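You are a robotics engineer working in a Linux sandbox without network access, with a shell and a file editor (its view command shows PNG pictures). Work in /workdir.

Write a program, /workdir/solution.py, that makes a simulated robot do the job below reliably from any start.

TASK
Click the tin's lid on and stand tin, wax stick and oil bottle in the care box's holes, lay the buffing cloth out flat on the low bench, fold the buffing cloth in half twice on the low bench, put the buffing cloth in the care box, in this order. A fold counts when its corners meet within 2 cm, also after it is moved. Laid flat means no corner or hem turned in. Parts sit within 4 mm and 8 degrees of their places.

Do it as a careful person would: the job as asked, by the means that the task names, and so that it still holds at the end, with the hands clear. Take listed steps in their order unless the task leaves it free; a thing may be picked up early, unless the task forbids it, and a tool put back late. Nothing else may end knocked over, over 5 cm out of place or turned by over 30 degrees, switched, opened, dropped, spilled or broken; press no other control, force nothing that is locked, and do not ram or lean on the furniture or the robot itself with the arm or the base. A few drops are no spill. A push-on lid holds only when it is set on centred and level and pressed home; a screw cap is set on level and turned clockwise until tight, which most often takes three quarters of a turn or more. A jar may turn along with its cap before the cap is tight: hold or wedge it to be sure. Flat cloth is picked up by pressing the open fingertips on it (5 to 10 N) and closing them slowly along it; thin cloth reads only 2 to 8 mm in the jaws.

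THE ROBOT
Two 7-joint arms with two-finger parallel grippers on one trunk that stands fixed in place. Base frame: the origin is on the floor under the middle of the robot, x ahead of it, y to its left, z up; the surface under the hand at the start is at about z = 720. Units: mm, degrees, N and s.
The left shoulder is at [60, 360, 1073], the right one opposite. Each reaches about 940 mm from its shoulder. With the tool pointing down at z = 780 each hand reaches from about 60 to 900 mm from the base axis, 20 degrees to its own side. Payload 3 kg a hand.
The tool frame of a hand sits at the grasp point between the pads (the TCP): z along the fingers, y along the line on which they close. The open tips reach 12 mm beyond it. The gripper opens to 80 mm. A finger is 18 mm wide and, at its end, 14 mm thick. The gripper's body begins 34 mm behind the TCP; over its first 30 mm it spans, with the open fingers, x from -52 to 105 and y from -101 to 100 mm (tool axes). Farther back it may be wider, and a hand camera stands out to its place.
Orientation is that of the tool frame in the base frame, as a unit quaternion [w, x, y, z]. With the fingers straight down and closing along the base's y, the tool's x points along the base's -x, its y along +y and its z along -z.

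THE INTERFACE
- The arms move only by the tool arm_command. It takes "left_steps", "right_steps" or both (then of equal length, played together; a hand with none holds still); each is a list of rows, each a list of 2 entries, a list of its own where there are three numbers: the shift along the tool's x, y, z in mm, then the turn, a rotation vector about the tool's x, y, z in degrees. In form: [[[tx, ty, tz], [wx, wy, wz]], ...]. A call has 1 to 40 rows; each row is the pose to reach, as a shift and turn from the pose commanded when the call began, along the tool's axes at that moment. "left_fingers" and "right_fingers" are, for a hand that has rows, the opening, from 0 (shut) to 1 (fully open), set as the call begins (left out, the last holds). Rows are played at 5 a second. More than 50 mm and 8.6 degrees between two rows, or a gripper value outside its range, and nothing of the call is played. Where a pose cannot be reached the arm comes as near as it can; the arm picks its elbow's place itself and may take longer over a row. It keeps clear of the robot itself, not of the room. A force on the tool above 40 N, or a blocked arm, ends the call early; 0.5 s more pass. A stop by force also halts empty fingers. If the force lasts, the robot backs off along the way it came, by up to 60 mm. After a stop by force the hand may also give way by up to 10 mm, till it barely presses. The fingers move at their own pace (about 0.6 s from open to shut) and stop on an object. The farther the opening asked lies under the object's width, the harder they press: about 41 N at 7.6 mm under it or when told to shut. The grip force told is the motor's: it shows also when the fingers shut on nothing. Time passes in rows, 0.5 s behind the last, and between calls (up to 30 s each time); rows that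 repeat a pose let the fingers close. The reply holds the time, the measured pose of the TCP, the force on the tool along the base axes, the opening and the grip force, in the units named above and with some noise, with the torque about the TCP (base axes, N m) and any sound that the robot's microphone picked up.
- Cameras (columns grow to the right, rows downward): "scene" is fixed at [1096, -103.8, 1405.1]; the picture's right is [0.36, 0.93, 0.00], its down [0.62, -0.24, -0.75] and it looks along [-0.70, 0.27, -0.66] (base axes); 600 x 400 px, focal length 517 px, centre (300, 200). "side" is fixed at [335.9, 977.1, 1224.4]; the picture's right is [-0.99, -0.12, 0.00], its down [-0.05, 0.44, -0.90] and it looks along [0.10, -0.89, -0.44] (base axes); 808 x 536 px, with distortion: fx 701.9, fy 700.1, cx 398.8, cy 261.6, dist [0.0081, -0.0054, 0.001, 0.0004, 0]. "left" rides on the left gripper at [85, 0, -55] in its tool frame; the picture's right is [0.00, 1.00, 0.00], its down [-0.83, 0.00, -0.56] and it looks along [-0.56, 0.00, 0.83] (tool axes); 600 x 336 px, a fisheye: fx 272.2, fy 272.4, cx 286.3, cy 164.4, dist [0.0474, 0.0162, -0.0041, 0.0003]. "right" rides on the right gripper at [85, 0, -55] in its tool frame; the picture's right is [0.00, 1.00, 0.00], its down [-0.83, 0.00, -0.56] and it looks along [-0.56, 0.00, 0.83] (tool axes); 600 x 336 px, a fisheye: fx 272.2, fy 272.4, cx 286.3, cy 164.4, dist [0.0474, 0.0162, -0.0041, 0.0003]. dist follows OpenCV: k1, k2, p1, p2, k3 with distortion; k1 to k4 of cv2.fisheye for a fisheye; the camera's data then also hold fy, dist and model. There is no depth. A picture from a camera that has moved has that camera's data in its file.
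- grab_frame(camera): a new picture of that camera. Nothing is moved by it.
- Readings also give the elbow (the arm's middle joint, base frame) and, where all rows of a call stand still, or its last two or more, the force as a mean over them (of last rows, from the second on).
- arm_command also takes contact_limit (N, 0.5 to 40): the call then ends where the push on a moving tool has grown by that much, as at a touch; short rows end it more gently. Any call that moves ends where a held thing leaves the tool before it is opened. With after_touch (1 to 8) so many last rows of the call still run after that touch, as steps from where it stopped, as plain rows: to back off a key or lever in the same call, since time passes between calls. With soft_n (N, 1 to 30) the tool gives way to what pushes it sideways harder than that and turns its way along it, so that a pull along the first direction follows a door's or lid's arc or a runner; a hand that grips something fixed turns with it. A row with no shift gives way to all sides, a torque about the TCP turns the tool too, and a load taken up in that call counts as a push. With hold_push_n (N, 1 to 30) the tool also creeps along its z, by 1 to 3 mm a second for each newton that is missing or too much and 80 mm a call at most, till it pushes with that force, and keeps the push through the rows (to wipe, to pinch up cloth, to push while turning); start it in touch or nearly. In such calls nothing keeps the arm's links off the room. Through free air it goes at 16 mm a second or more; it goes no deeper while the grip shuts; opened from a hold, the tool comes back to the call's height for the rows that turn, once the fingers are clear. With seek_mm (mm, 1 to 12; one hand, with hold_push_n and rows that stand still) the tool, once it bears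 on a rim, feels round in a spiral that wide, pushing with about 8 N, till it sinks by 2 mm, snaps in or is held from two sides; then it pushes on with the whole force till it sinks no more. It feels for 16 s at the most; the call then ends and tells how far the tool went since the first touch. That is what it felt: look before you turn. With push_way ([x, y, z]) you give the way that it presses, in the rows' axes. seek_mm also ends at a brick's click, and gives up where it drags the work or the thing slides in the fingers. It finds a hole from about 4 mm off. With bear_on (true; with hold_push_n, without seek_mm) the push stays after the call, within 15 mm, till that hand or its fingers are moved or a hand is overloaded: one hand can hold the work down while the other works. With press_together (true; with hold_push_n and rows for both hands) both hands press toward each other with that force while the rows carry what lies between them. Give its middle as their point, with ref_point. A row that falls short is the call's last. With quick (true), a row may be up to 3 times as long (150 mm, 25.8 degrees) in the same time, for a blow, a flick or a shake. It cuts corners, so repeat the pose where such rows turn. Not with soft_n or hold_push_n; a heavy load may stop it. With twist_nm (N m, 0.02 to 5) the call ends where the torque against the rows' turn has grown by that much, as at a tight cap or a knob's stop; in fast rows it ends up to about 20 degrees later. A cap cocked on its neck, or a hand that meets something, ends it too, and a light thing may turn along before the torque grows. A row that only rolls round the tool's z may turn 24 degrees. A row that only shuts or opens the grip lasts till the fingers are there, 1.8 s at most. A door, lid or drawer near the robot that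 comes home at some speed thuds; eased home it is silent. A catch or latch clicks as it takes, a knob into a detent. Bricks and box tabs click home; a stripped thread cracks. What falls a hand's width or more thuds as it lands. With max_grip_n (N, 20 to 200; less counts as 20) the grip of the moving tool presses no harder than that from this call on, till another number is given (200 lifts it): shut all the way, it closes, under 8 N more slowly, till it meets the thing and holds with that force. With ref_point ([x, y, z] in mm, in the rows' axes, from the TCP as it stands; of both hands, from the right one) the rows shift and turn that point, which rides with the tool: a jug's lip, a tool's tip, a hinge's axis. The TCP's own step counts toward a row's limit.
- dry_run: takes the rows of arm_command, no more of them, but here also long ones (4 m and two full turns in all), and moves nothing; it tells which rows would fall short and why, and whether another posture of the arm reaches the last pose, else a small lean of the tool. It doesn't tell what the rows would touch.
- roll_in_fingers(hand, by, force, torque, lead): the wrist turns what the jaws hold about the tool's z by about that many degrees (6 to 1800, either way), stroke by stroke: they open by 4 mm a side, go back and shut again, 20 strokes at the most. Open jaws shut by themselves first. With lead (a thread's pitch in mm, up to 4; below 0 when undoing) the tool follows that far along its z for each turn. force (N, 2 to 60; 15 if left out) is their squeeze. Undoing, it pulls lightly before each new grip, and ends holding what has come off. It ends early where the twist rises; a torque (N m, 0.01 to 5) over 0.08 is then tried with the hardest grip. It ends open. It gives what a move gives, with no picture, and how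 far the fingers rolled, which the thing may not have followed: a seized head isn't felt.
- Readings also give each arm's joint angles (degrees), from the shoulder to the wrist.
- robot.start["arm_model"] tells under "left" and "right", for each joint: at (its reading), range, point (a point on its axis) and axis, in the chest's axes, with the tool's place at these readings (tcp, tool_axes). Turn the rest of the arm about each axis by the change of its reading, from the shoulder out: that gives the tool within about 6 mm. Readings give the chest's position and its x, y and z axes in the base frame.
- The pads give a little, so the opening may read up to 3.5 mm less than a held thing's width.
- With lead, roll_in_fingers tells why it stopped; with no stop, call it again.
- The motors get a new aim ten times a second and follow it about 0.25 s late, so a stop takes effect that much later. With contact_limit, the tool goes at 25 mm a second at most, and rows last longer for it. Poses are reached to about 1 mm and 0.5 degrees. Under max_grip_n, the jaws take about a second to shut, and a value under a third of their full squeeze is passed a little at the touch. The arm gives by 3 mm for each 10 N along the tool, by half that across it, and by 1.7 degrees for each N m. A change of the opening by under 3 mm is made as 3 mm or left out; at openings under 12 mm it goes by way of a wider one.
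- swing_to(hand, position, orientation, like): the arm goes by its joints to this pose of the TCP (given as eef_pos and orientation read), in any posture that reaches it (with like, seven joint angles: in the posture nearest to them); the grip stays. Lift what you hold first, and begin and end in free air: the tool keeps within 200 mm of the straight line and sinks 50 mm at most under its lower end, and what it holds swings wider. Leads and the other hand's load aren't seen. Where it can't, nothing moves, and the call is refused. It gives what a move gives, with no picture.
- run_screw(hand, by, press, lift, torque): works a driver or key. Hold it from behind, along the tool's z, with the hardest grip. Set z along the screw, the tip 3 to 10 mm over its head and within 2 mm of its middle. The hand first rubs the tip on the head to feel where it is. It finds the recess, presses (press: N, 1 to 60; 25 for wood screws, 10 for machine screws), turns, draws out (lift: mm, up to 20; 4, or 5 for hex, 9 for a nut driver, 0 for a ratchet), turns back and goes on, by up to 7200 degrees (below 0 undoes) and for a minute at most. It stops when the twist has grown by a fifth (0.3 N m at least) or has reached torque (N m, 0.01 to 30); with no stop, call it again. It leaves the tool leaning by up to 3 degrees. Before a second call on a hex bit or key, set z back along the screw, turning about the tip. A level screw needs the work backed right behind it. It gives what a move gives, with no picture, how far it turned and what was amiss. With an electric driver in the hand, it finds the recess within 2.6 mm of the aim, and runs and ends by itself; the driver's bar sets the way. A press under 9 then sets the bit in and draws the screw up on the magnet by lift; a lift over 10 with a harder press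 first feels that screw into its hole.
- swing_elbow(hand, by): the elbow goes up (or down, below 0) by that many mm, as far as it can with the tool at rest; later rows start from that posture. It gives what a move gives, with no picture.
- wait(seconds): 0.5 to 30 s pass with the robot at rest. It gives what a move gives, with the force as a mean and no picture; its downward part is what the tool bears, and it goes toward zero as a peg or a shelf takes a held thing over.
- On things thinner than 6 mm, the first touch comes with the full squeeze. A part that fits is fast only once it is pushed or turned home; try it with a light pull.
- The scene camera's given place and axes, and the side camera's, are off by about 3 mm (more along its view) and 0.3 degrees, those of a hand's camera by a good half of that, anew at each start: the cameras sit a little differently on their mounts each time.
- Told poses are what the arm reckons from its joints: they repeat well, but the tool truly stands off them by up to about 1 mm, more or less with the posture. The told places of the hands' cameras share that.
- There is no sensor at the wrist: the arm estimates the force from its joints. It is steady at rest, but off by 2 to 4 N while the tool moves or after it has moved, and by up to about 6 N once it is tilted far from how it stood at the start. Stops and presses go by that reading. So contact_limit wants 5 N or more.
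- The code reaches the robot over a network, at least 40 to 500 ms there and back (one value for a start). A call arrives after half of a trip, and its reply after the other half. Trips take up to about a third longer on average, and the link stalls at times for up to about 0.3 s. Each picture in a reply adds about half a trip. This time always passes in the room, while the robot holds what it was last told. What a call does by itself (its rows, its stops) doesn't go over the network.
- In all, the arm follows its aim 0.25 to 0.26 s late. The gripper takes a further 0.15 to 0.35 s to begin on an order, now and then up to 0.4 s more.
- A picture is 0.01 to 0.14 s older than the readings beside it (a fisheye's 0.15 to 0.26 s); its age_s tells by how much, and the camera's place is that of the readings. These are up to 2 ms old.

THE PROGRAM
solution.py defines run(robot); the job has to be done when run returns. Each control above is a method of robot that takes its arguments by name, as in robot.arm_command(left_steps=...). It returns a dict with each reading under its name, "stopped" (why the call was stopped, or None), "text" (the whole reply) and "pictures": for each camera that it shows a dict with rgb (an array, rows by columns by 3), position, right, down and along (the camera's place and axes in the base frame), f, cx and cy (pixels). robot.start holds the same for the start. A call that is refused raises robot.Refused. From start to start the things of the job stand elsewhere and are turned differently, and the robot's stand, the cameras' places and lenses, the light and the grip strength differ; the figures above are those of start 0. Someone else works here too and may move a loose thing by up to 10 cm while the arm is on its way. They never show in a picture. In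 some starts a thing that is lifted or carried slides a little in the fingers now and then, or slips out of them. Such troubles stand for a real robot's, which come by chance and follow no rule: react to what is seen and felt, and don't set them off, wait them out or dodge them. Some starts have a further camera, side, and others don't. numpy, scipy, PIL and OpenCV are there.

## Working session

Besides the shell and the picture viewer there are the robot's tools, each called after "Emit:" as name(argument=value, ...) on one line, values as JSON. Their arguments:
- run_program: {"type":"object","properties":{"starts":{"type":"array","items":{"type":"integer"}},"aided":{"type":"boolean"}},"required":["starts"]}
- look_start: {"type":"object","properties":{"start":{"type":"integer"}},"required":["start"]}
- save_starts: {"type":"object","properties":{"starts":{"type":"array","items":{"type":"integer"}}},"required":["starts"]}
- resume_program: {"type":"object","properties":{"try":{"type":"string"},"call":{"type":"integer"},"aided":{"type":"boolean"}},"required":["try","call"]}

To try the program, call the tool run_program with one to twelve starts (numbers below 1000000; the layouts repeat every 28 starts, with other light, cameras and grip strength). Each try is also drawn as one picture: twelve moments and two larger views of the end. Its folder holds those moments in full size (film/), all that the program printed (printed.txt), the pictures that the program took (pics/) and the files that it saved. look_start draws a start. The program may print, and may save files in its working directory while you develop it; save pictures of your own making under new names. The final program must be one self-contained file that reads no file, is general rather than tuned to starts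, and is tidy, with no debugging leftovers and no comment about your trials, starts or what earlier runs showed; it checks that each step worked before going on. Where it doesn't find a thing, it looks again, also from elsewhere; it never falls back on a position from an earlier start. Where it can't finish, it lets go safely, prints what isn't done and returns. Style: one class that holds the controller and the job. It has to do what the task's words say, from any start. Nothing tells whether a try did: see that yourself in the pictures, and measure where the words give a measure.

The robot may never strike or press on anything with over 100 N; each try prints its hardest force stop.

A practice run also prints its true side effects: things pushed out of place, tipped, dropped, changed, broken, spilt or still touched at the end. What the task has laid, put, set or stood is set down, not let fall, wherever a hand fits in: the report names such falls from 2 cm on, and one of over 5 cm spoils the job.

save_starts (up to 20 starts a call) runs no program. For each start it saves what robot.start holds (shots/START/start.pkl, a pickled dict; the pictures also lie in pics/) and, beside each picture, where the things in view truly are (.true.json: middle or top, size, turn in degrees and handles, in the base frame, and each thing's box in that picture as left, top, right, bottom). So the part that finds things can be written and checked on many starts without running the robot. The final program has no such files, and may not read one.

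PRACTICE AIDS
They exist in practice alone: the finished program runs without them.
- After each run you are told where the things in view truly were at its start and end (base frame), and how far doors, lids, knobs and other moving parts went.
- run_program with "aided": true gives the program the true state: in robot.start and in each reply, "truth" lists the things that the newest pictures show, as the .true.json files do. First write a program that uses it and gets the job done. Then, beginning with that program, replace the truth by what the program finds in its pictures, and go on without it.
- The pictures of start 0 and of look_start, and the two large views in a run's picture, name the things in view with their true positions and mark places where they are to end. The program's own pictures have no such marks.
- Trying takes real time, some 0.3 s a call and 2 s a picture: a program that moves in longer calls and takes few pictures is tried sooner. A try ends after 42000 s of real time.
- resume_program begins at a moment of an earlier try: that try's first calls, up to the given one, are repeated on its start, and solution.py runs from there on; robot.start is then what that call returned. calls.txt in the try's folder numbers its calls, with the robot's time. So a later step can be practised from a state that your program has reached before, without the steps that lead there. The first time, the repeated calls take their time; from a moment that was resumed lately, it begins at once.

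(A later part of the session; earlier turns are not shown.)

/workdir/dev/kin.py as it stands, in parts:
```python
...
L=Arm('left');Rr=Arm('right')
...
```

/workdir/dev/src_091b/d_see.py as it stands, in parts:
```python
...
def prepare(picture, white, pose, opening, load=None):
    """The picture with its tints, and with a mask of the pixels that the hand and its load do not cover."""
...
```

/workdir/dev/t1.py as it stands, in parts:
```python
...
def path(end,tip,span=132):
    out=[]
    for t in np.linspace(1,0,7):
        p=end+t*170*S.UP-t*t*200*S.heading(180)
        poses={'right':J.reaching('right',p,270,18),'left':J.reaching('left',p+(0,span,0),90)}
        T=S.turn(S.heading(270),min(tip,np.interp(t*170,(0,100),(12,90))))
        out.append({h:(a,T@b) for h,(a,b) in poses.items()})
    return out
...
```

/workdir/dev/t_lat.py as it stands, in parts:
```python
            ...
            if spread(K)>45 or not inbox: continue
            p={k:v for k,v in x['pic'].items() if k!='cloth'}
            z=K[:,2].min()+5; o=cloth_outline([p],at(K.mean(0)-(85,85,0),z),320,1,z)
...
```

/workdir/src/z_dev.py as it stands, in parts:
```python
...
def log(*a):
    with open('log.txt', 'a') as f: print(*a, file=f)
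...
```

```bash
cd /workdir && grep -n "def prepare" -A22 src/d_see.py && grep -n "def evidence" -A16 src/d_see.py && python - <<'E'
import re
s=open('dev/t_lat.py').read()
s=s.replace("p={k:v for k,v in x['pic'].items() if k!='cloth'}","""l_=x['last']; w_,x_,y_,z_=l_['left_orientation']
            p=prepare({k:v for k,v in x['pic'].items() if k!='cloth'},x['white'],(np.array(l_['left_eef_pos']),Rotation.from_quat([x_,y_,z_,w_]).as_matrix()),l_['left_opening'],None)""")
open('dev/t_lat.py','w').write(s)
E
time python dev/t_lat.py
```

```text
19:def prepare(picture, white, pose, opening, load=None):
20-    """The picture with its tints, and with a mask of the pixels that the hand and its load do not cover."""
21-    clear = np.zeros(picture['rgb'].shape[:2], np.float32)
22-    clear[2:-25, 2:-2] = 1
23-    covers = [[(x, side * (opening / 2 + y), z) for x in (-10, 10)
24-               for y, z in ((0, 12), (13, 12), (0, -8), (28, -22), (28, -34), (12, -34))] for side in (-1, 1)]
25-    for points in covers + ([outside(load.name, load)] if load else []):
26-        hull = cv2.convexHull(project(picture, np.array(points) @ pose[1].T + pose[0]).round().astype(np.int32))
27-        cv2.fillConvexPoly(clear, hull, 0)
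28-        cv2.polylines(clear, [hull], True, 0, 13)
29-    return dict(picture, clear=clear, tint=tint(picture['rgb']) - white)
30-
31-
32-def evidence(picture, colour):
33-    """From -1 (no) to 1 (yes) for each pixel: has it this colour? Greys are common, so they count for less."""
34-    if colour not in picture:
35-        u, v = picture['tint'][..., 0], picture['tint'][..., 1]
36-        if colour in ('grey', 'mirror'):
37-            doubt = np.clip(-0.5 * (u + 0.025), -0.012, 0.012) if colour == 'grey' else 0
38-            margin = np.minimum(0.24 - np.hypot(u + 0.07, v - 0.07), doubt)
39-        else:
40-            hue, tolerance, least = COLOURS[colour]
41-            saturation = np.hypot(u, v)
32:def evidence(picture, colour):
33-    """From -1 (no) to 1 (yes) for each pixel: has it this colour? Greys are common, so they count for less."""
34-    if colour not in picture:
35-        u, v = picture['tint'][..., 0], picture['tint'][..., 1]
36-        if colour in ('grey', 'mirror'):
37-            doubt = np.clip(-0.5 * (u + 0.025), -0.012, 0.012) if colour == 'grey' else 0
38-            margin = np.minimum(0.24 - np.hypot(u + 0.07, v - 0.07), doubt)
39-        else:
40-            hue, tolerance, least = COLOURS[colour]
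41-            saturation = np.hypot(u, v)
42-            off = np.abs(wrap(np.degrees(np.arctan2(v, u)) - hue))
43-            margin = np.minimum(saturation - least, np.radians(tolerance - off) * saturation)
44-        picture[colour] = (np.clip(margin / 0.04, -1, 1) * picture['clear']).astype(np.float32)
45-    return picture[colour]
46-
47-
48-@lru_cache(maxsize=None)
071_start213 47 true lat 14 x 16 3d 17 W [190. 186. 178.] stray 11 len 181
072_start239 278 true lat  7 x 15 3d 16 W [186. 182. 183.] stray 9 len 180
076_start234 62 true lat  7 x 24 3d 25 W [186. 182. 179.] stray 8 len 187
080_start234 60 true lat  5 x 28 3d 31 W [181. 178. 178.] stray 6 len 189
087_start234 41 true lat  5 x 34 3d 35 W [153. 185.  19.] stray 14 len 132
088_start234 17 true lat  7 x  5 3d 24 W [179. 179. 180.] stray 5 len 179
090_start234 62 true lat  8 x 17 3d 18 W [191. 184. 181.] stray 7 len 181
090_start234 104 true lat  9 x 11 3d 15 W [188. 183. 180.] stray 6 len 178
090_start234 130 true lat 10 x 10 3d 15 W [188. 184. 181.] stray 6 len 179
091_start252 603 true lat  5 x 15 3d 18 W [180. 179. 178.] stray 5 len 179
091_start252 637 true lat  5 x 12 3d 17 W [180. 178. 179.] stray 7 len 179
091_start252 679 true lat  6 x 11 3d 16 W [181. 178. 178.] stray 7 len 179
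091_start255 366 true lat 18 x 24 3d 25 W [186. 185. 179.] stray 14 len 189
091_start255 409 true lat 17 x 15 3d 20 W [188. 186. 179.] stray 12 len 184
091_start255 435 true lat 17 x 14 3d 19 W [188. 185. 179.] stray 12 len 183
091_start255 703 true lat 17 x 14 3d 20 W [186. 184. 179.] stray 11 len 182
091_start255 737 true lat 16 x 13 3d 19 W [185. 183. 179.] stray 10 len 179
091_start255 763 true lat 17 x 13 3d 19 W [185. 183. 180.] stray 10 len 179
091_start258 287 true lat 12 x 21 3d 23 W [182. 181. 177.] stray 5 len 185
091_start258 329 true lat 10 x 14 3d 17 W [180. 180. 178.] stray 5 len 184
091_start263 292 true lat 20 x 20 3d 27 W [192. 188. 182.] stray 17 len 186
091_start263 327 true lat 21 x 18 3d 26 W [193. 188. 180.] stray 18 len 180
091_start263 353 true lat 21 x 16 3d 26 W [193. 188. 183.] stray 16 len 185
real	0m2.629s
user	0m1.376s
sys	0m0.561s
```

```bash
cd /workdir && grep -E "sheet|smooth|ERROR" runs/092_start273/log.txt | cut -c1-200 | tail; cat dev/t_pack2.py | head -60; cat dev/kin.py | head -50; ls dev/*.py | tr '\n' ' '
```

```text
    smooth pull 66 out 6
  == smooth TRUE open 1.00 top 729 sides [350, 351, 352, 350] diag [497, 495] z [3, 8, 1, 1]
import sys; sys.path.insert(0,'dev'); sys.path.insert(0,'.')
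from kin import L, Rr
import solution as S, numpy as np
J=S.CareBoxJob; way=np.array([1.,0,0]); UP=S.UP
def segd(a,b,c,d):
    t=np.linspace(0,1,12)[:,None]; return np.linalg.norm((a+t*(b-a))[:,None]-(c+t*(d-c))[None],axis=2).min()
for bx,by in ((500,-180),(450,-180),(500,-130),(450,-130),(500,-80),(450,-80),(500,-30),(450,-30),(500,20),(450,20)):
    fe=by+292; far=min(60+np.sqrt(825**2-(fe+14+360)**2),560); span=143; y=fe+10+8+span/2
    end=np.array([far+5,y,720.]); mid=np.array([far+5-175+19,y,725.])
    legs=[J.abreast(S.at((end[0]-200,y),925),span,way,-10)]+[J.abreast(end+a*UP-b*way,span,way,r) for a,b,r in S.OVER]+[J.abreast(end-7*way+23*UP,span,way,-7)]
    n0=len(legs)
    legs+=[J.abreast(mid+13*way+90*UP,140,way,0),J.abreast(mid,span,way,3.5)]+[J.abreast(mid+o*way+h*UP,span,way,r,a) for o,h,r,a in ((45, 35, 5, 0), (70, 110, 10, 2), (95, 200, 12, 5), (110, 280, 15, 5))]
    n1=len(legs)
    legs+=[J.abreast(np.array([bx+x,by-42.,z]),span,way,r,5) for x,z,r in S.DRAW]
    ext={h:[round(S.extension(h,l[h])) for l in legs] for h in ('left','right')}
    q={}; gap=1e9; worst=[]
    for h,A in (('left',L),('right',Rr)):
        p=legs[0][h]; reach=S.azimuth(p[0][:2]-S.SHOULDER[h]); roll=S.twist(h,*p)[1]-180-reach; sg=1 if h=='right' else -1
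        q[h]=A.ik(*p,[sg*reach,20,0,110,0,60,-sg*roll])[0]
    for k,l in enumerate(legs[1:],1):
        P={}
        for h,A in (('left',L),('right',Rr)):
            q[h]=A.move(q[h],*l[h],verbose=False); f=A.fk(q[h]); e=np.linalg.norm(f[0]-l[h][0]); P[h]=f[2]
            if e>1: worst.append((k,h[0],round(e)))
        gap=min(gap,min(segd(P['left'][i],P['left'][i+1],P['right'][k],P['right'][k+1]) for i in (3,4,5) for k in (3,4,5)))
    print((bx,by),'far %.0f'%far,'L',min(ext['left']),max(ext['left'][n1:]),'R fold',max(ext['right'][:n0]),'lift',max(ext['right'][n0:n1]),'box',min(ext['right'][n1:]),worst,'gap %.0f'%gap)
import numpy as np, pickle
from scipy.spatial.transform import Rotation as Rot
d=pickle.load(open('/workdir/shots/0/start.pkl','rb'))
CH=np.array([0,0,1073.0])
DOWN = np.diag([-1.0, 1.0, -1.0])
def rz(d): return Rot.from_euler('z', d, degrees=True).as_matrix()
def ry(d): return Rot.from_euler('y', d, degrees=True).as_matrix()
def rx(d): return Rot.from_euler('x', d, degrees=True).as_matrix()
def rod(a,t):
    K=np.array([[0,-a[2],a[1]],[a[2],0,-a[0]],[-a[1],a[0],0]]); return np.eye(3)+np.sin(t)*K+(1-np.cos(t))*K@K
class Arm:
    def __init__(s,h):
        m=d['arm_model'][h]; s.q0=np.array(m['at']); s.lim=np.array(m['range']); s.P=np.array(m['point']); s.A=np.array(m['axis']); s.A/=np.linalg.norm(s.A,axis=1)[:,None]
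        s.tcp=np.array(m['tcp']); s.R0=Rot.from_matrix(np.array(m['tool_axes']).T).as_matrix()
    def fk(s,q):
        R=np.eye(3); t=np.zeros(3); P=[];A=[]
        for i in range(7):
            p=R@s.P[i]+t; a=R@s.A[i]; P.append(p+CH);A.append(a)
            Q=rod(a,np.radians(q[i]-s.q0[i])); R=Q@R; t=Q@(t-p)+p
        return R@s.tcp+t+CH,R@s.R0,np.array(P),np.array(A)
    def ik(s,p,R,q,it=60,w=0.02):
        q=np.array(q,float)
        mid=s.lim.mean(1); half=(s.lim[:,1]-s.lim[:,0])/2
        for k in range(it):
            p0,R0,P,A=s.fk(q)
            e=np.r_[p-p0,200*Rot.from_matrix(R@R0.T).as_rotvec()]
            if k>3 and np.linalg.norm(e)<0.1: break
            J=np.vstack([np.cross(A,p0-P).T,200*A.T])
            u=(q-mid)/half
            W=np.diag(np.clip(1-u**8,0.01,1))
            Ji=W@J.T@np.linalg.inv(J@W@J.T+100*np.eye(6))
            dq=Ji@e+(np.eye(7)-Ji@J)@(-w*u**5)*(k<it-15)
            dq*=min(1,0.2/max(np.abs(dq).max(),1e-9))
            q=np.clip(q+np.degrees(dq),s.lim[:,0],s.lim[:,1])
        p0,R0,P,A=s.fk(q)
        return q,np.linalg.norm(p-p0),np.degrees(Rot.from_matrix(R@R0.T).magnitude())
    def move(s,q,p,R,verbose=True,name=''):
        p=np.array(p,float); p0,R0,_,_=s.fk(q); rv=Rot.from_matrix(R0.T@R).as_rotvec()
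        n=int(max(np.linalg.norm(p-p0)/40,np.degrees(np.linalg.norm(rv))/8))+1; worst=0; zmin=1e9
        for t in np.arange(1,n+1)/n:
            q,e,a=s.ik(p0+(p-p0)*t,R0@Rot.from_rotvec(rv*t).as_matrix(),q,it=25); worst=max(worst,e+a*3); zmin=min(zmin,s.fk(q)[2][3:,2].min())
        P=s.fk(q)[2]
        if verbose: print(name,'q',q.round().astype(int),'err %.1f %.1f worst %.1f'%(e,a,worst),'elbow',P[3].round(),'wrist',P[4].round(),'zmin %.0f'%zmin,'marg %.0f'%min((q-s.lim[:,0]).min(),(s.lim[:,1]-q).min()))
        return q
def frame(z,x):
    z=np.array(z,float); z/=np.linalg.norm(z); x=np.array(x,float); x-=z*(x@z); x/=np.linalg.norm(x)
    return np.column_stack([x,np.cross(z,x),z])
L=Arm('left');Rr=Arm('right')
if __name__=='__main__':
    print(L.fk([4.8, 29.5, 1.3, 139.5, -3.4, 10.8, 9.4])[0], Rr.fk([49.4, 20.5, 5.3, 124.8, -3.3, 34.8, 57.1])[0])
dev/after.py dev/apex.py dev/base0.py dev/base1.py dev/boxtrack.py dev/brief.py dev/c1.py dev/c2.py dev/c3.py dev/c4.py dev/c5.py dev/c6.py dev/c7.py dev/calib.py dev/calib2.py dev/cam.py dev/ck.py dev/crop.py dev/cur.py dev/cz.py dev/d_see_old.py dev/e1.py dev/e2.py dev/e3.py dev/e4.py dev/e5.py dev/e6.py dev/e7.py dev/e8.py dev/e9.py dev/errs.py dev/f1b.py dev/f1bad.py dev/f1stat.py dev/f3.py dev/fake.py dev/fake2.py dev/fake3.py dev/firstout.py dev/gather.py dev/grips.py dev/hang.py dev/k2.py dev/k3.py dev/k4.py dev/kin.py dev/known.py dev/lib.py dev/main.py dev/mont.py dev/names.py dev/nearhem.py dev/ov.py dev/pin.py dev/plan.py dev/presses.py dev/r1.py dev/rawm.py dev/seq.py dev/sheets.py dev/show.py dev/sol021.py dev/stack.py dev/state.py dev/stk.py dev/summ.py dev/sv.py dev/t1.py dev/t2.py dev/t3.py dev/t4.py dev/t_conf.py dev/t_f2.py dev/t_gap.py dev/t_lat.py dev/t_load.py dev/t_pack.py dev/t_pack2.py dev/t_reach.py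 dev/t_spot.py dev/t_stack.py dev/t_wax.py dev/tangle.py dev/tipgeo.py dev/touch.py dev/train.py dev/unc.py dev/v1.py dev/v2.py dev/v3.py dev/v4.py dev/v5.py dev/w1.py dev/w2.py dev/x1.py dev/x1_old.py dev/x2.py dev/xv.py dev/zoom.py 
```

```bash
cd /workdir && cat > dev/t_bench.py <<'E'
import glob,re,numpy as np
num=lambda s:[float(v) for v in re.findall(r'-?\d+\.?\d*',s)]
sp=lambda p:np.linalg.norm(p-p[:,None],axis=2).max()
for d in sorted(glob.glob('/workdir/runs/0[6-9]*')):
    try: L=open(d+'/log.txt').read().split('\n')
    except OSError: continue
    e=None; over=None
    for l in L:
        if l.startswith('    end '): e=np.array(num(l)[:2])
        if '== over' in l: over=e
        if 'ERROR' in l: over=None
        if '== stack' in l and over is not None and 'TRUE' in l:
            a,b=l.split('TRUE'); v=num(a); st=np.array(v[1:9]).reshape(4,2)+v[9:11]; t=num(b)
            K=np.array(t[2:14]).reshape(4,3)
            print(d[-12:],'true %2.0f/%2.0f x %2.0f y %2.0f'%(t[0],t[1],np.ptp(K[:,0]),np.ptp(K[:,1])),'stack %4.1f'%sp(st),'+lower %4.1f'%sp(np.vstack([st,over])),'+hid %4.1f'%sp(np.vstack([st,over,over-(0,7)])),'lower-top',(over-st[0]).round(),'tip-top',(st[1]-st[0]).round()); over=None
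E
python dev/t_bench.py
```

```text
090_start234 true 14/14 x 14 y  7 stack  7.1 +lower 15.2 +hid 19.2 lower-top [-7. -5.] tip-top [6. 2.]
091_start252 true 19/19 x 17 y 10 stack 10.3 +lower 14.3 +hid 17.2 lower-top [-8.  5.] tip-top [5. 9.]
091_start255 true 15/16 x 10 y 15 stack 11.7 +lower 11.7 +hid 12.0 lower-top [1. 5.] tip-top [11.  4.]
091_start255 true 11/12 x  9 y 11 stack 10.0 +lower 13.6 +hid 17.0 lower-top [-3. -4.] tip-top [9. 0.]
091_start258 true 14/14 x  7 y 12 stack  6.1 +lower 10.3 +hid 15.7 lower-top [-3. -4.] tip-top [5. 2.]
091_start258 true 32/32 x 28 y 19 stack 24.2 +lower 34.8 +hid 37.6 lower-top [-17.   7.] tip-top [15. 19.]
091_start261 true 27/27 x 27 y 10 stack  7.0 +lower 24.2 +hid 26.0 lower-top [-17.  -3.] tip-top [6. 1.]
091_start263 true 22/22 x 19 y 12 stack  4.2 +lower 18.4 +hid 21.4 lower-top [-15.  -7.] tip-top [ 2. -1.]
091_start269 true  9/13 x  8 y  7 stack 22.0 +lower 22.0 +hid 22.0 lower-top [-11. -10.] tip-top [ 0. -1.]
091_start273 true 47/47 x 47 y 11 stack 29.2 +lower 48.0 +hid 48.4 lower-top [-19.   4.] tip-top [29.  3.]
```

```bash
cd /workdir && grep -n -A26 "== spine" runs/091_start261/log.txt | grep -v "     cloth" | cut -c1-230 | head -30; for s in 252 255 258 263; do echo "== $s"; grep -B6 -A5 "== hanging" runs/091_start$s/log.txt | grep -E "^  #[0-9]+ [lr] " | cut -c1-170 | head -7; done; python dev/t_pack2.py
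```

```text
504:  == spine 48 [11.3, 3.5] TRUE spread 26 / 26 [[0, 0, 1], [-20, -7, 14], [-24, -4, 1], [-26, 4, 2]] top 753 [[551, 461, 721], [531, 454, 734], [527, 457, 721], [525, 465, 722]]
505-  #298 l t=526.0 rt=1871 n=14  at [ 481.  448. 1020.] err [-0.6 -0.3  0.6] 0.4 F [0. 3. 1.] op 10.9 J [-132, 45, 117, 151, -46, 47, -72]  
506-  #298 r t=526.0 rt=1871 n=14  at [ 482.  301. 1019.] err [ 0.3  1.4 -0.5] 0.2 F [ 1.  0. -0.] op 3.5 J [70, 36, -16, 82, 7, 43, -37]  
507-  #299 l t=529.4 rt=1900 n=14  at [ 587.   49. 1021.] err [ 1.2 -0.6 -0.4] 0.4 F [-0.  3. -0.] op 10.9 J [-89, -15, 118, 121, 16, 37, -70]  
508-  #299 r t=529.4 rt=1900 n=14  at [ 585.  -98. 1022.] err [0.5 1.5 0.6] 0.2 F [-1.  0. -1.] op 3.5 J [49, 3, -23, 130, 17, 29, -79]  
509-  #300 l t=530.7 rt=1909 n=1 elbow at [ 586.   49. 1021.] err [ 1.1 -0.6 -0.1] 0.4 F [ 0.  4. -0.] op 10.9 J [-105, -10, 135, 122, 6, 36, -64]  {'left hand out of reach, approached as far as the arm can': 'row 1'}
510-  #301 picture left put_in_box 
512-  == hanging [10.9, 3.5] TRUE spread 22 / 32 [[0, 0, 124], [8, 2, 151], [-12, -8, 128], [-7, 3, 137]] top 1037
513-  #302 l t=536.4 rt=1965 n=23  at [474.  50. 826.] err [83.4  0.2 63. ] 9.7 F [1. 2. 2.] op 10.9 J [-107, -23, 150, 138, 38, 14, -81] stopped in row 17 (left hand): the arm was blocked (arm near the other arm); the commanded p
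514-  #302 r t=536.4 rt=1965 n=23  at [474. -98. 827.] err [83.7  0.8 64.2] 9.2 F [-0.  1.  1.] op 3.5 J [3, 19, 27, 148, 9, 0, -72] stopped in row 17 (left hand): the arm was blocked (arm near the other arm); the commanded pose i
515-ERROR stopped in row 17 (left hand): the arm was blocked (arm near the other arm); the commanded pose is now the measured one
516-  #303 l t=537.4 rt=1974 n=2  at [474.  51. 826.] err [0.4 0.5 0. ] 0.0 F [1. 2. 2.] op 10.9 J [-107, -23, 150, 138, 38, 14, -81]  
517-  #303 r t=537.4 rt=1974 n=2  at [474. -98. 827.] err [0.2 0.1 0. ] 0.0 F [-0.  0.  0.] op 3.5 J [4, 19, 27, 148, 9, 0, -72]  
518-  #304 r t=538.9 rt=1990 n=4  at [474. -98. 980.] err [ 0.2 -0.6  0.3] 0.1 F [ 0.  0. -2.] op 3.5 J [8, -3, 24, 136, 2, 46, -61]  
519-  #304 l t=538.9 rt=1990 n=4  at [474.  51. 826.] err [ 0.2  0.3 -0.2] 0.0 F [0. 1. 0.] op 80.0 J [-107, -23, 150, 138, 38, 14, -81]  
520-  #305 l t=540.0 rt=2000 n=1 elbow at [474.  51. 826.] err [ 0.1  0.3 -0.1] 0.0 F [1. 1. 1.] op 80.0 J [-116, -21, 158, 140, 26, 11, -73]  {'left hand out of reach, approached as far as the arm can': 'row 1'}
521-  #306 l t=543.8 rt=2027 n=16  at [ 460.  690. 1151.] err [-0.1 -0.1  0.8] 0.4 F [-0.  2.  0.] op 80.0 J [-137, 30, 110, 114, -28, 79, -78]  
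522-  #307 r t=550.6 rt=2091 n=31  at [315. 351. 762.] err [-0.   0.2  1.5] 0.3 F [ 1. -0.  1.] op 3.1 J [57, 64, 20, 67, -23, 52, -9]  
523-  #308 r t=552.5 rt=2106 n=2  at [315. 350. 760.] err [-0.2 -0.7  0.5] 0.3 F [ 1.  0. -1.] op 59.7 J [57, 64, 20, 67, -23, 52, -9]  
524-  #309 r t=553.9 rt=2116 n=4  at [315. 350. 830.] err [-0.  -0.8 -0.1] 0.3 F [0. 1. 0.] op 59.7 J [56, 57, 22, 70, -22, 57, -10]  
525-  #310 r t=557.5 rt=2123 n=15  at [ 440. -172. 1040.] err [-0.2 -0.8  0.3] 0.4 F [ 2.  2. -1.] op 59.7 J [13, -20, 13, 144, 6, 56, -58]  
526-  #310 l t=557.5 rt=2123 n=15  at [ 460.  690. 1150.] err [-0.2 -0.1  0.4] 0.3 F [1. 0. 1.] op 80.0 J [-137, 30, 110, 114, -29, 79, -78]  
527-  #311 l t=561.1 rt=2131 n=1 swing at [ 477.  703. 1000.] err [ 0.2 -0.5  0. ] 0.4 F [ 0.  1. -0.] op 80.0 J [-55, 4, 15, 125, -1, 51, -69]  
528-  #312 l t=564.5 rt=2137 n=14  at [ 521.  390. 1096.] err [ 1.4 -0.3 -0.7] 0.3 F [ 1.  1. -1.] op 80.0 J [-32, -17, 38, 133, -26, 66, -74]  
529-  #313 picture left overlook 
== 252
  #590 r t=1295.0 rt=6065 n=14  at [ 542.  221. 1020.] err [ 0.7 -1.   1.2] 0.1 F [-0.  2. -2.] op 3.5 J [60, 30, -12, 91, 9, 39, -52]  
  #591 l t=1298.9 rt=6103 n=15  at [ 637.  -51. 1021.] err [ 1.3 -0.5 -0.3] 0.3 F [-0. -1. -2.] op 4.6 J [-4, 32, 48, 97, -37, 50, -32]  
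  #591 r t=1298.9 rt=6103 n=15  at [ 635. -198. 1022.] err [-0.5 -0.4  0.3] 0.2 F [ 1.  3. -2.] op 3.5 J [34, 5, -20, 126, 23, 34, -95]  
  #592 l t=1300.6 rt=6116 n=1 elbow at [ 637.  -51. 1021.] err [ 1.5 -0.4 -0.7] 0.3 F [ 0. -3. -1.] op 4.6 J [14, 26, 26, 98, -22, 46, -41]  {'left hand out of reach, app
  #594 l t=1306.7 rt=6183 n=23  at [442. -50. 765.] err [1.  0.4 1.8] 0.5 F [ 2. -4.  4.] op 4.6 J [20, 36, 23, 124, -29, 21, -25]  
  #594 r t=1306.7 rt=6183 n=23  at [ 440. -198.  766.] err [-0.3 -0.8  2.9] 0.4 F [1. 1. 7.] op 4.1 J [29, 21, -1, 146, 70, 14, -131]  
== 255
  #353 r t=633.7 rt=2023 n=14  at [ 549.  268. 1020.] err [0.1 0.  0.3] 0.4 F [-2. -1.  1.] op 3.6 J [54, 38, -2, 78, 3, 44, -50]  
  #354 l t=637.4 rt=2061 n=15  at [ 635.    3. 1020.] err [ 1.2 -0.2 -1.5] 0.4 F [-2. -1. -1.] op 7.1 J [-9, 25, 46, 106, -31, 44, -38]  
  #354 r t=637.4 rt=2061 n=15  at [ 633. -150. 1022.] err [-0.8  0.1  0.5] 0.1 F [-1.  1. -0.] op 3.6 J [24, 6, -5, 124, 19, 32, -87]  
  #355 l t=638.6 rt=2075 n=1 elbow at [ 635.    3. 1020.] err [ 1.2 -0.3 -1.1] 0.2 F [-1. -1. -2.] op 7.1 J [-1, 22, 37, 106, -25, 43, -42]  {'left hand out of reach, app
  #357 l t=644.1 rt=2141 n=23  at [438.   4. 764.] err [-1.4  1.   0.7] 0.1 F [-0. -1.  3.] op 7.1 J [9, 34, 28, 131, -37, 18, -22]  
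  #357 r t=644.1 rt=2141 n=23  at [ 438. -150.  763.] err [-1.4  0.4  0.3] 0.3 F [ 0. -0.  2.] op 3.6 J [17, 24, 16, 146, 58, 7, -116]  
  #690 r t=1265.7 rt=5589 n=14  at [ 554.  270. 1019.] err [ 0.8 -1.1  0. ] 0.6 F [-1.  2.  0.] op 10.5 J [45, 39, 9, 76, -6, 44, -46]  
== 258
  #274 r t=522.0 rt=1785 n=14  at [ 555.  182. 1019.] err [ 0.6 -0.3 -0.5] 0.2 F [-1.  3. -1.] op 6.4 J [56, 26, -10, 98, 11, 36, -59]  
  #275 l t=525.8 rt=1814 n=15  at [ 635.  -97. 1020.] err [-0.  -1.4 -1.3] 0.3 F [ 2. -1. -3.] op 11.6 J [8, 34, 39, 90, -34, 52, -32]  
  #275 r t=525.8 rt=1814 n=15  at [ 634. -249. 1020.] err [-0.9 -0.3 -0.8] 0.2 F [ 0.  3. -1.] op 6.4 J [30, 3, -20, 128, 24, 34, -101]  
  #276 l t=527.5 rt=1825 n=1 elbow at [ 635.  -97. 1021.] err [-0.1 -1.5 -0.8] 0.3 F [ 0. -1. -1.] op 11.6 J [30, 29, 12, 91, -15, 48, -42]  {'left hand out of reach, app
  #278 l t=533.3 rt=1874 n=23  at [440. -96. 764.] err [ 0.1 -0.6  1. ] 0.2 F [ 4. -2.  2.] op 11.6 J [34, 38, 14, 118, -14, 22, -32]  
  #278 r t=533.3 rt=1874 n=23  at [ 439. -248.  762.] err [-1.3  0.2 -0.1] 0.5 F [1. 1. 1.] op 7.2 J [26, 20, -5, 148, 72, 16, -138]  
== 263
  #279 r t=594.5 rt=1988 n=14  at [ 535.  179. 1019.] err [ 1.3  0.4 -0.3] 0.5 F [ 0. -1. -0.] op 10.6 J [62, 24, -15, 101, 8, 35, -48]  
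  #280 l t=598.6 rt=2022 n=15  at [ 584.  -95. 1020.] err [-0.3 -0.9 -2. ] 0.5 F [ 0. -1. -0.] op 9.4 J [8, 26, 39, 100, -31, 48, -30]  
  #280 r t=598.6 rt=2022 n=15  at [ 585. -249. 1021.] err [ 1.4  0.3 -0.1] 0.3 F [ 1. -1. -0.] op 10.6 J [37, -5, -27, 137, 19, 32, -96]  
  #281 l t=600.0 rt=2033 n=1 elbow at [ 584.  -96. 1020.] err [ 0.  -0.6  0.6] 0.1 F [-0. -0.  0.] op 9.4 J [15, 24, 31, 101, -26, 46, -32]  {'left hand out of reach, app
  #283 l t=606.2 rt=2094 n=23  at [389. -93. 763.] err [-0.1  0.6  0.3] 0.2 F [ 0. -1.  1.] op 9.4 J [23, 38, 26, 124, -35, 22, -14]  
  #283 r t=606.2 rt=2094 n=23  at [ 389. -249.  763.] err [ 0.3 -0.5  0.7] 0.3 F [ 1. -0.  2.] op 10.4 J [41, 18, -16, 154, 85, 19, -148]  
(500, -180) far 560 L 280 644 R fold 616 lift 521 box 312 [] gap 159
(450, -180) far 560 L 280 609 R fold 616 lift 521 box 266 [] gap 159
(500, -130) far 560 L 271 611 R fold 649 lift 558 box 318 [] gap 159
(450, -130) far 560 L 271 575 R fold 649 lift 558 box 272 [] gap 159
(500, -80) far 560 L 270 581 R fold 684 lift 596 box 329 [] gap 159
(450, -80) far 560 L 270 542 R fold 684 lift 596 box 285 [] gap 159
(500, -30) far 560 L 275 553 R fold 704 lift 636 box 346 [] gap 159
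(450, -30) far 560 L 275 513 R fold 704 lift 636 box 304 [] gap 159
(500, 20) far 518 L 249 527 R fold 707 lift 656 box 367 [] gap 156
(450, 20) far 518 L 249 486 R fold 707 lift 656 box 327 [] gap 156
```

```bash
cd /workdir && sed -n 455,506p runs/091_start261/log.txt | grep -E "^  #[0-9]+ l |==" | cut -c1-150 | sed -E 's/rt=[0-9]+ //; s/err \[[^]]*\] [0-9.]+ F \[[^]]*\]//'; python - <<'E'
import sys; sys.path.insert(0,'dev')
from kin import L,Rr
print(L.lim.tolist()); print(Rr.lim.tolist())
E
```

```text
  #273 l t=478.7 n=10  at [435. 307. 961.]  op 80.0 J [-81, 44, 107, 146, -65, 92, -25]  
  #275 l t=483.4 n=1 swing at [436. 306. 960.]  op 80.0 J [34, -12, -13, 149, -39, 62, -44]  
  == folded 175.0 [181. 182. 173. 187.] stray 5 TRUE spread 27 / 27 [[0, 0, 1], [-14, -10, 13], [-25, -10, 1], [-27, 0, 2]] top 739
  #276 l t=485.5 n=7  at [541. 424. 834.]  op 80.0 J [22, 19, -22, 136, -49, 37, -46]  
  == stack 6.5 [[0.0, 0.0], [6.0, 1.0], [7.0, -0.0], [6.0, 1.0]] [537. 463.] TRUE spread 27 / 27 [[0, 0, 1], [-14, -10, 13], [-25, -10, 1], [-27, 0, 2
  #279 l t=494.3 n=25  at [454. 134. 911.]  op 80.0 J [39, 0, -9, 146, -1, 34, 85]  
  #281 l t=497.9 n=14  at [455. 135. 911.]  op 80.0 J [37, 0, -8, 146, 0, 34, -5]  
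  #283 l t=501.5 n=14  at [455. 135. 911.]  op 80.0 J [36, 0, -6, 146, -1, 34, -95]  
  #285 l t=504.4 n=1 swing at [411. 547. 939.]  op 80.0 J [-18, -13, -11, 155, -4, 38, -117]  
  #287 l t=510.6 n=6  at [390. 449. 827.]  op 69.8 J [-30, 0, 14, 166, -1, 14, -106]  
  #290 l t=512.6 n=5  at [374. 449. 741.]  op 48.0 J [-14, 23, -8, 164, -23, -11, -89]  
  #291 l t=514.5 n=6 hold_p at [374. 449. 735.]  op 47.6 J [-12, 24, -9, 164, -22, -12, -89]  
  #292 l t=515.9 n=4 hold_p at [374. 449. 735.]  op 47.6 J [-12, 24, -9, 164, -22, -13, -89]  
  == pressed TRUE spread 27 / 27 [[0, 0, 1], [-14, -10, 13], [-25, -10, 1], [-27, 0, 2]] top 739 [[543, 468, 721], [529, 458, 733], [518, 458, 721], [
  #294 l t=518.5 n=4 hold_p at [393. 448. 737.]  op 11.3 J [-15, 24, -6, 161, -23, -9, -88]  
  #295 l t=519.7 n=3  at [394. 449. 744.]  op 11.3 J [-16, 22, -5, 162, -24, -8, -88]  
  == spine 48 [11.3, 3.5] TRUE spread 26 / 26 [[0, 0, 1], [-20, -7, 14], [-24, -4, 1], [-26, 4, 2]] top 753 [[551, 461, 721], [531, 454, 734], [527, 4
  #298 l t=526.0 n=14  at [ 481.  448. 1020.]  op 10.9 J [-132, 45, 117, 151, -46, 47, -72]  
[[-164.0, 164.0], [-99.0, 99.0], [-164.0, 164.0], [6.0, 174.0], [-164.0, 164.0], [-33.0, 179.0], [-209.0, 119.0]]
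[[-164.0, 164.0], [-99.0, 99.0], [-164.0, 164.0], [6.0, 174.0], [-164.0, 164.0], [-33.0, 179.0], [-209.0, 119.0]]
```

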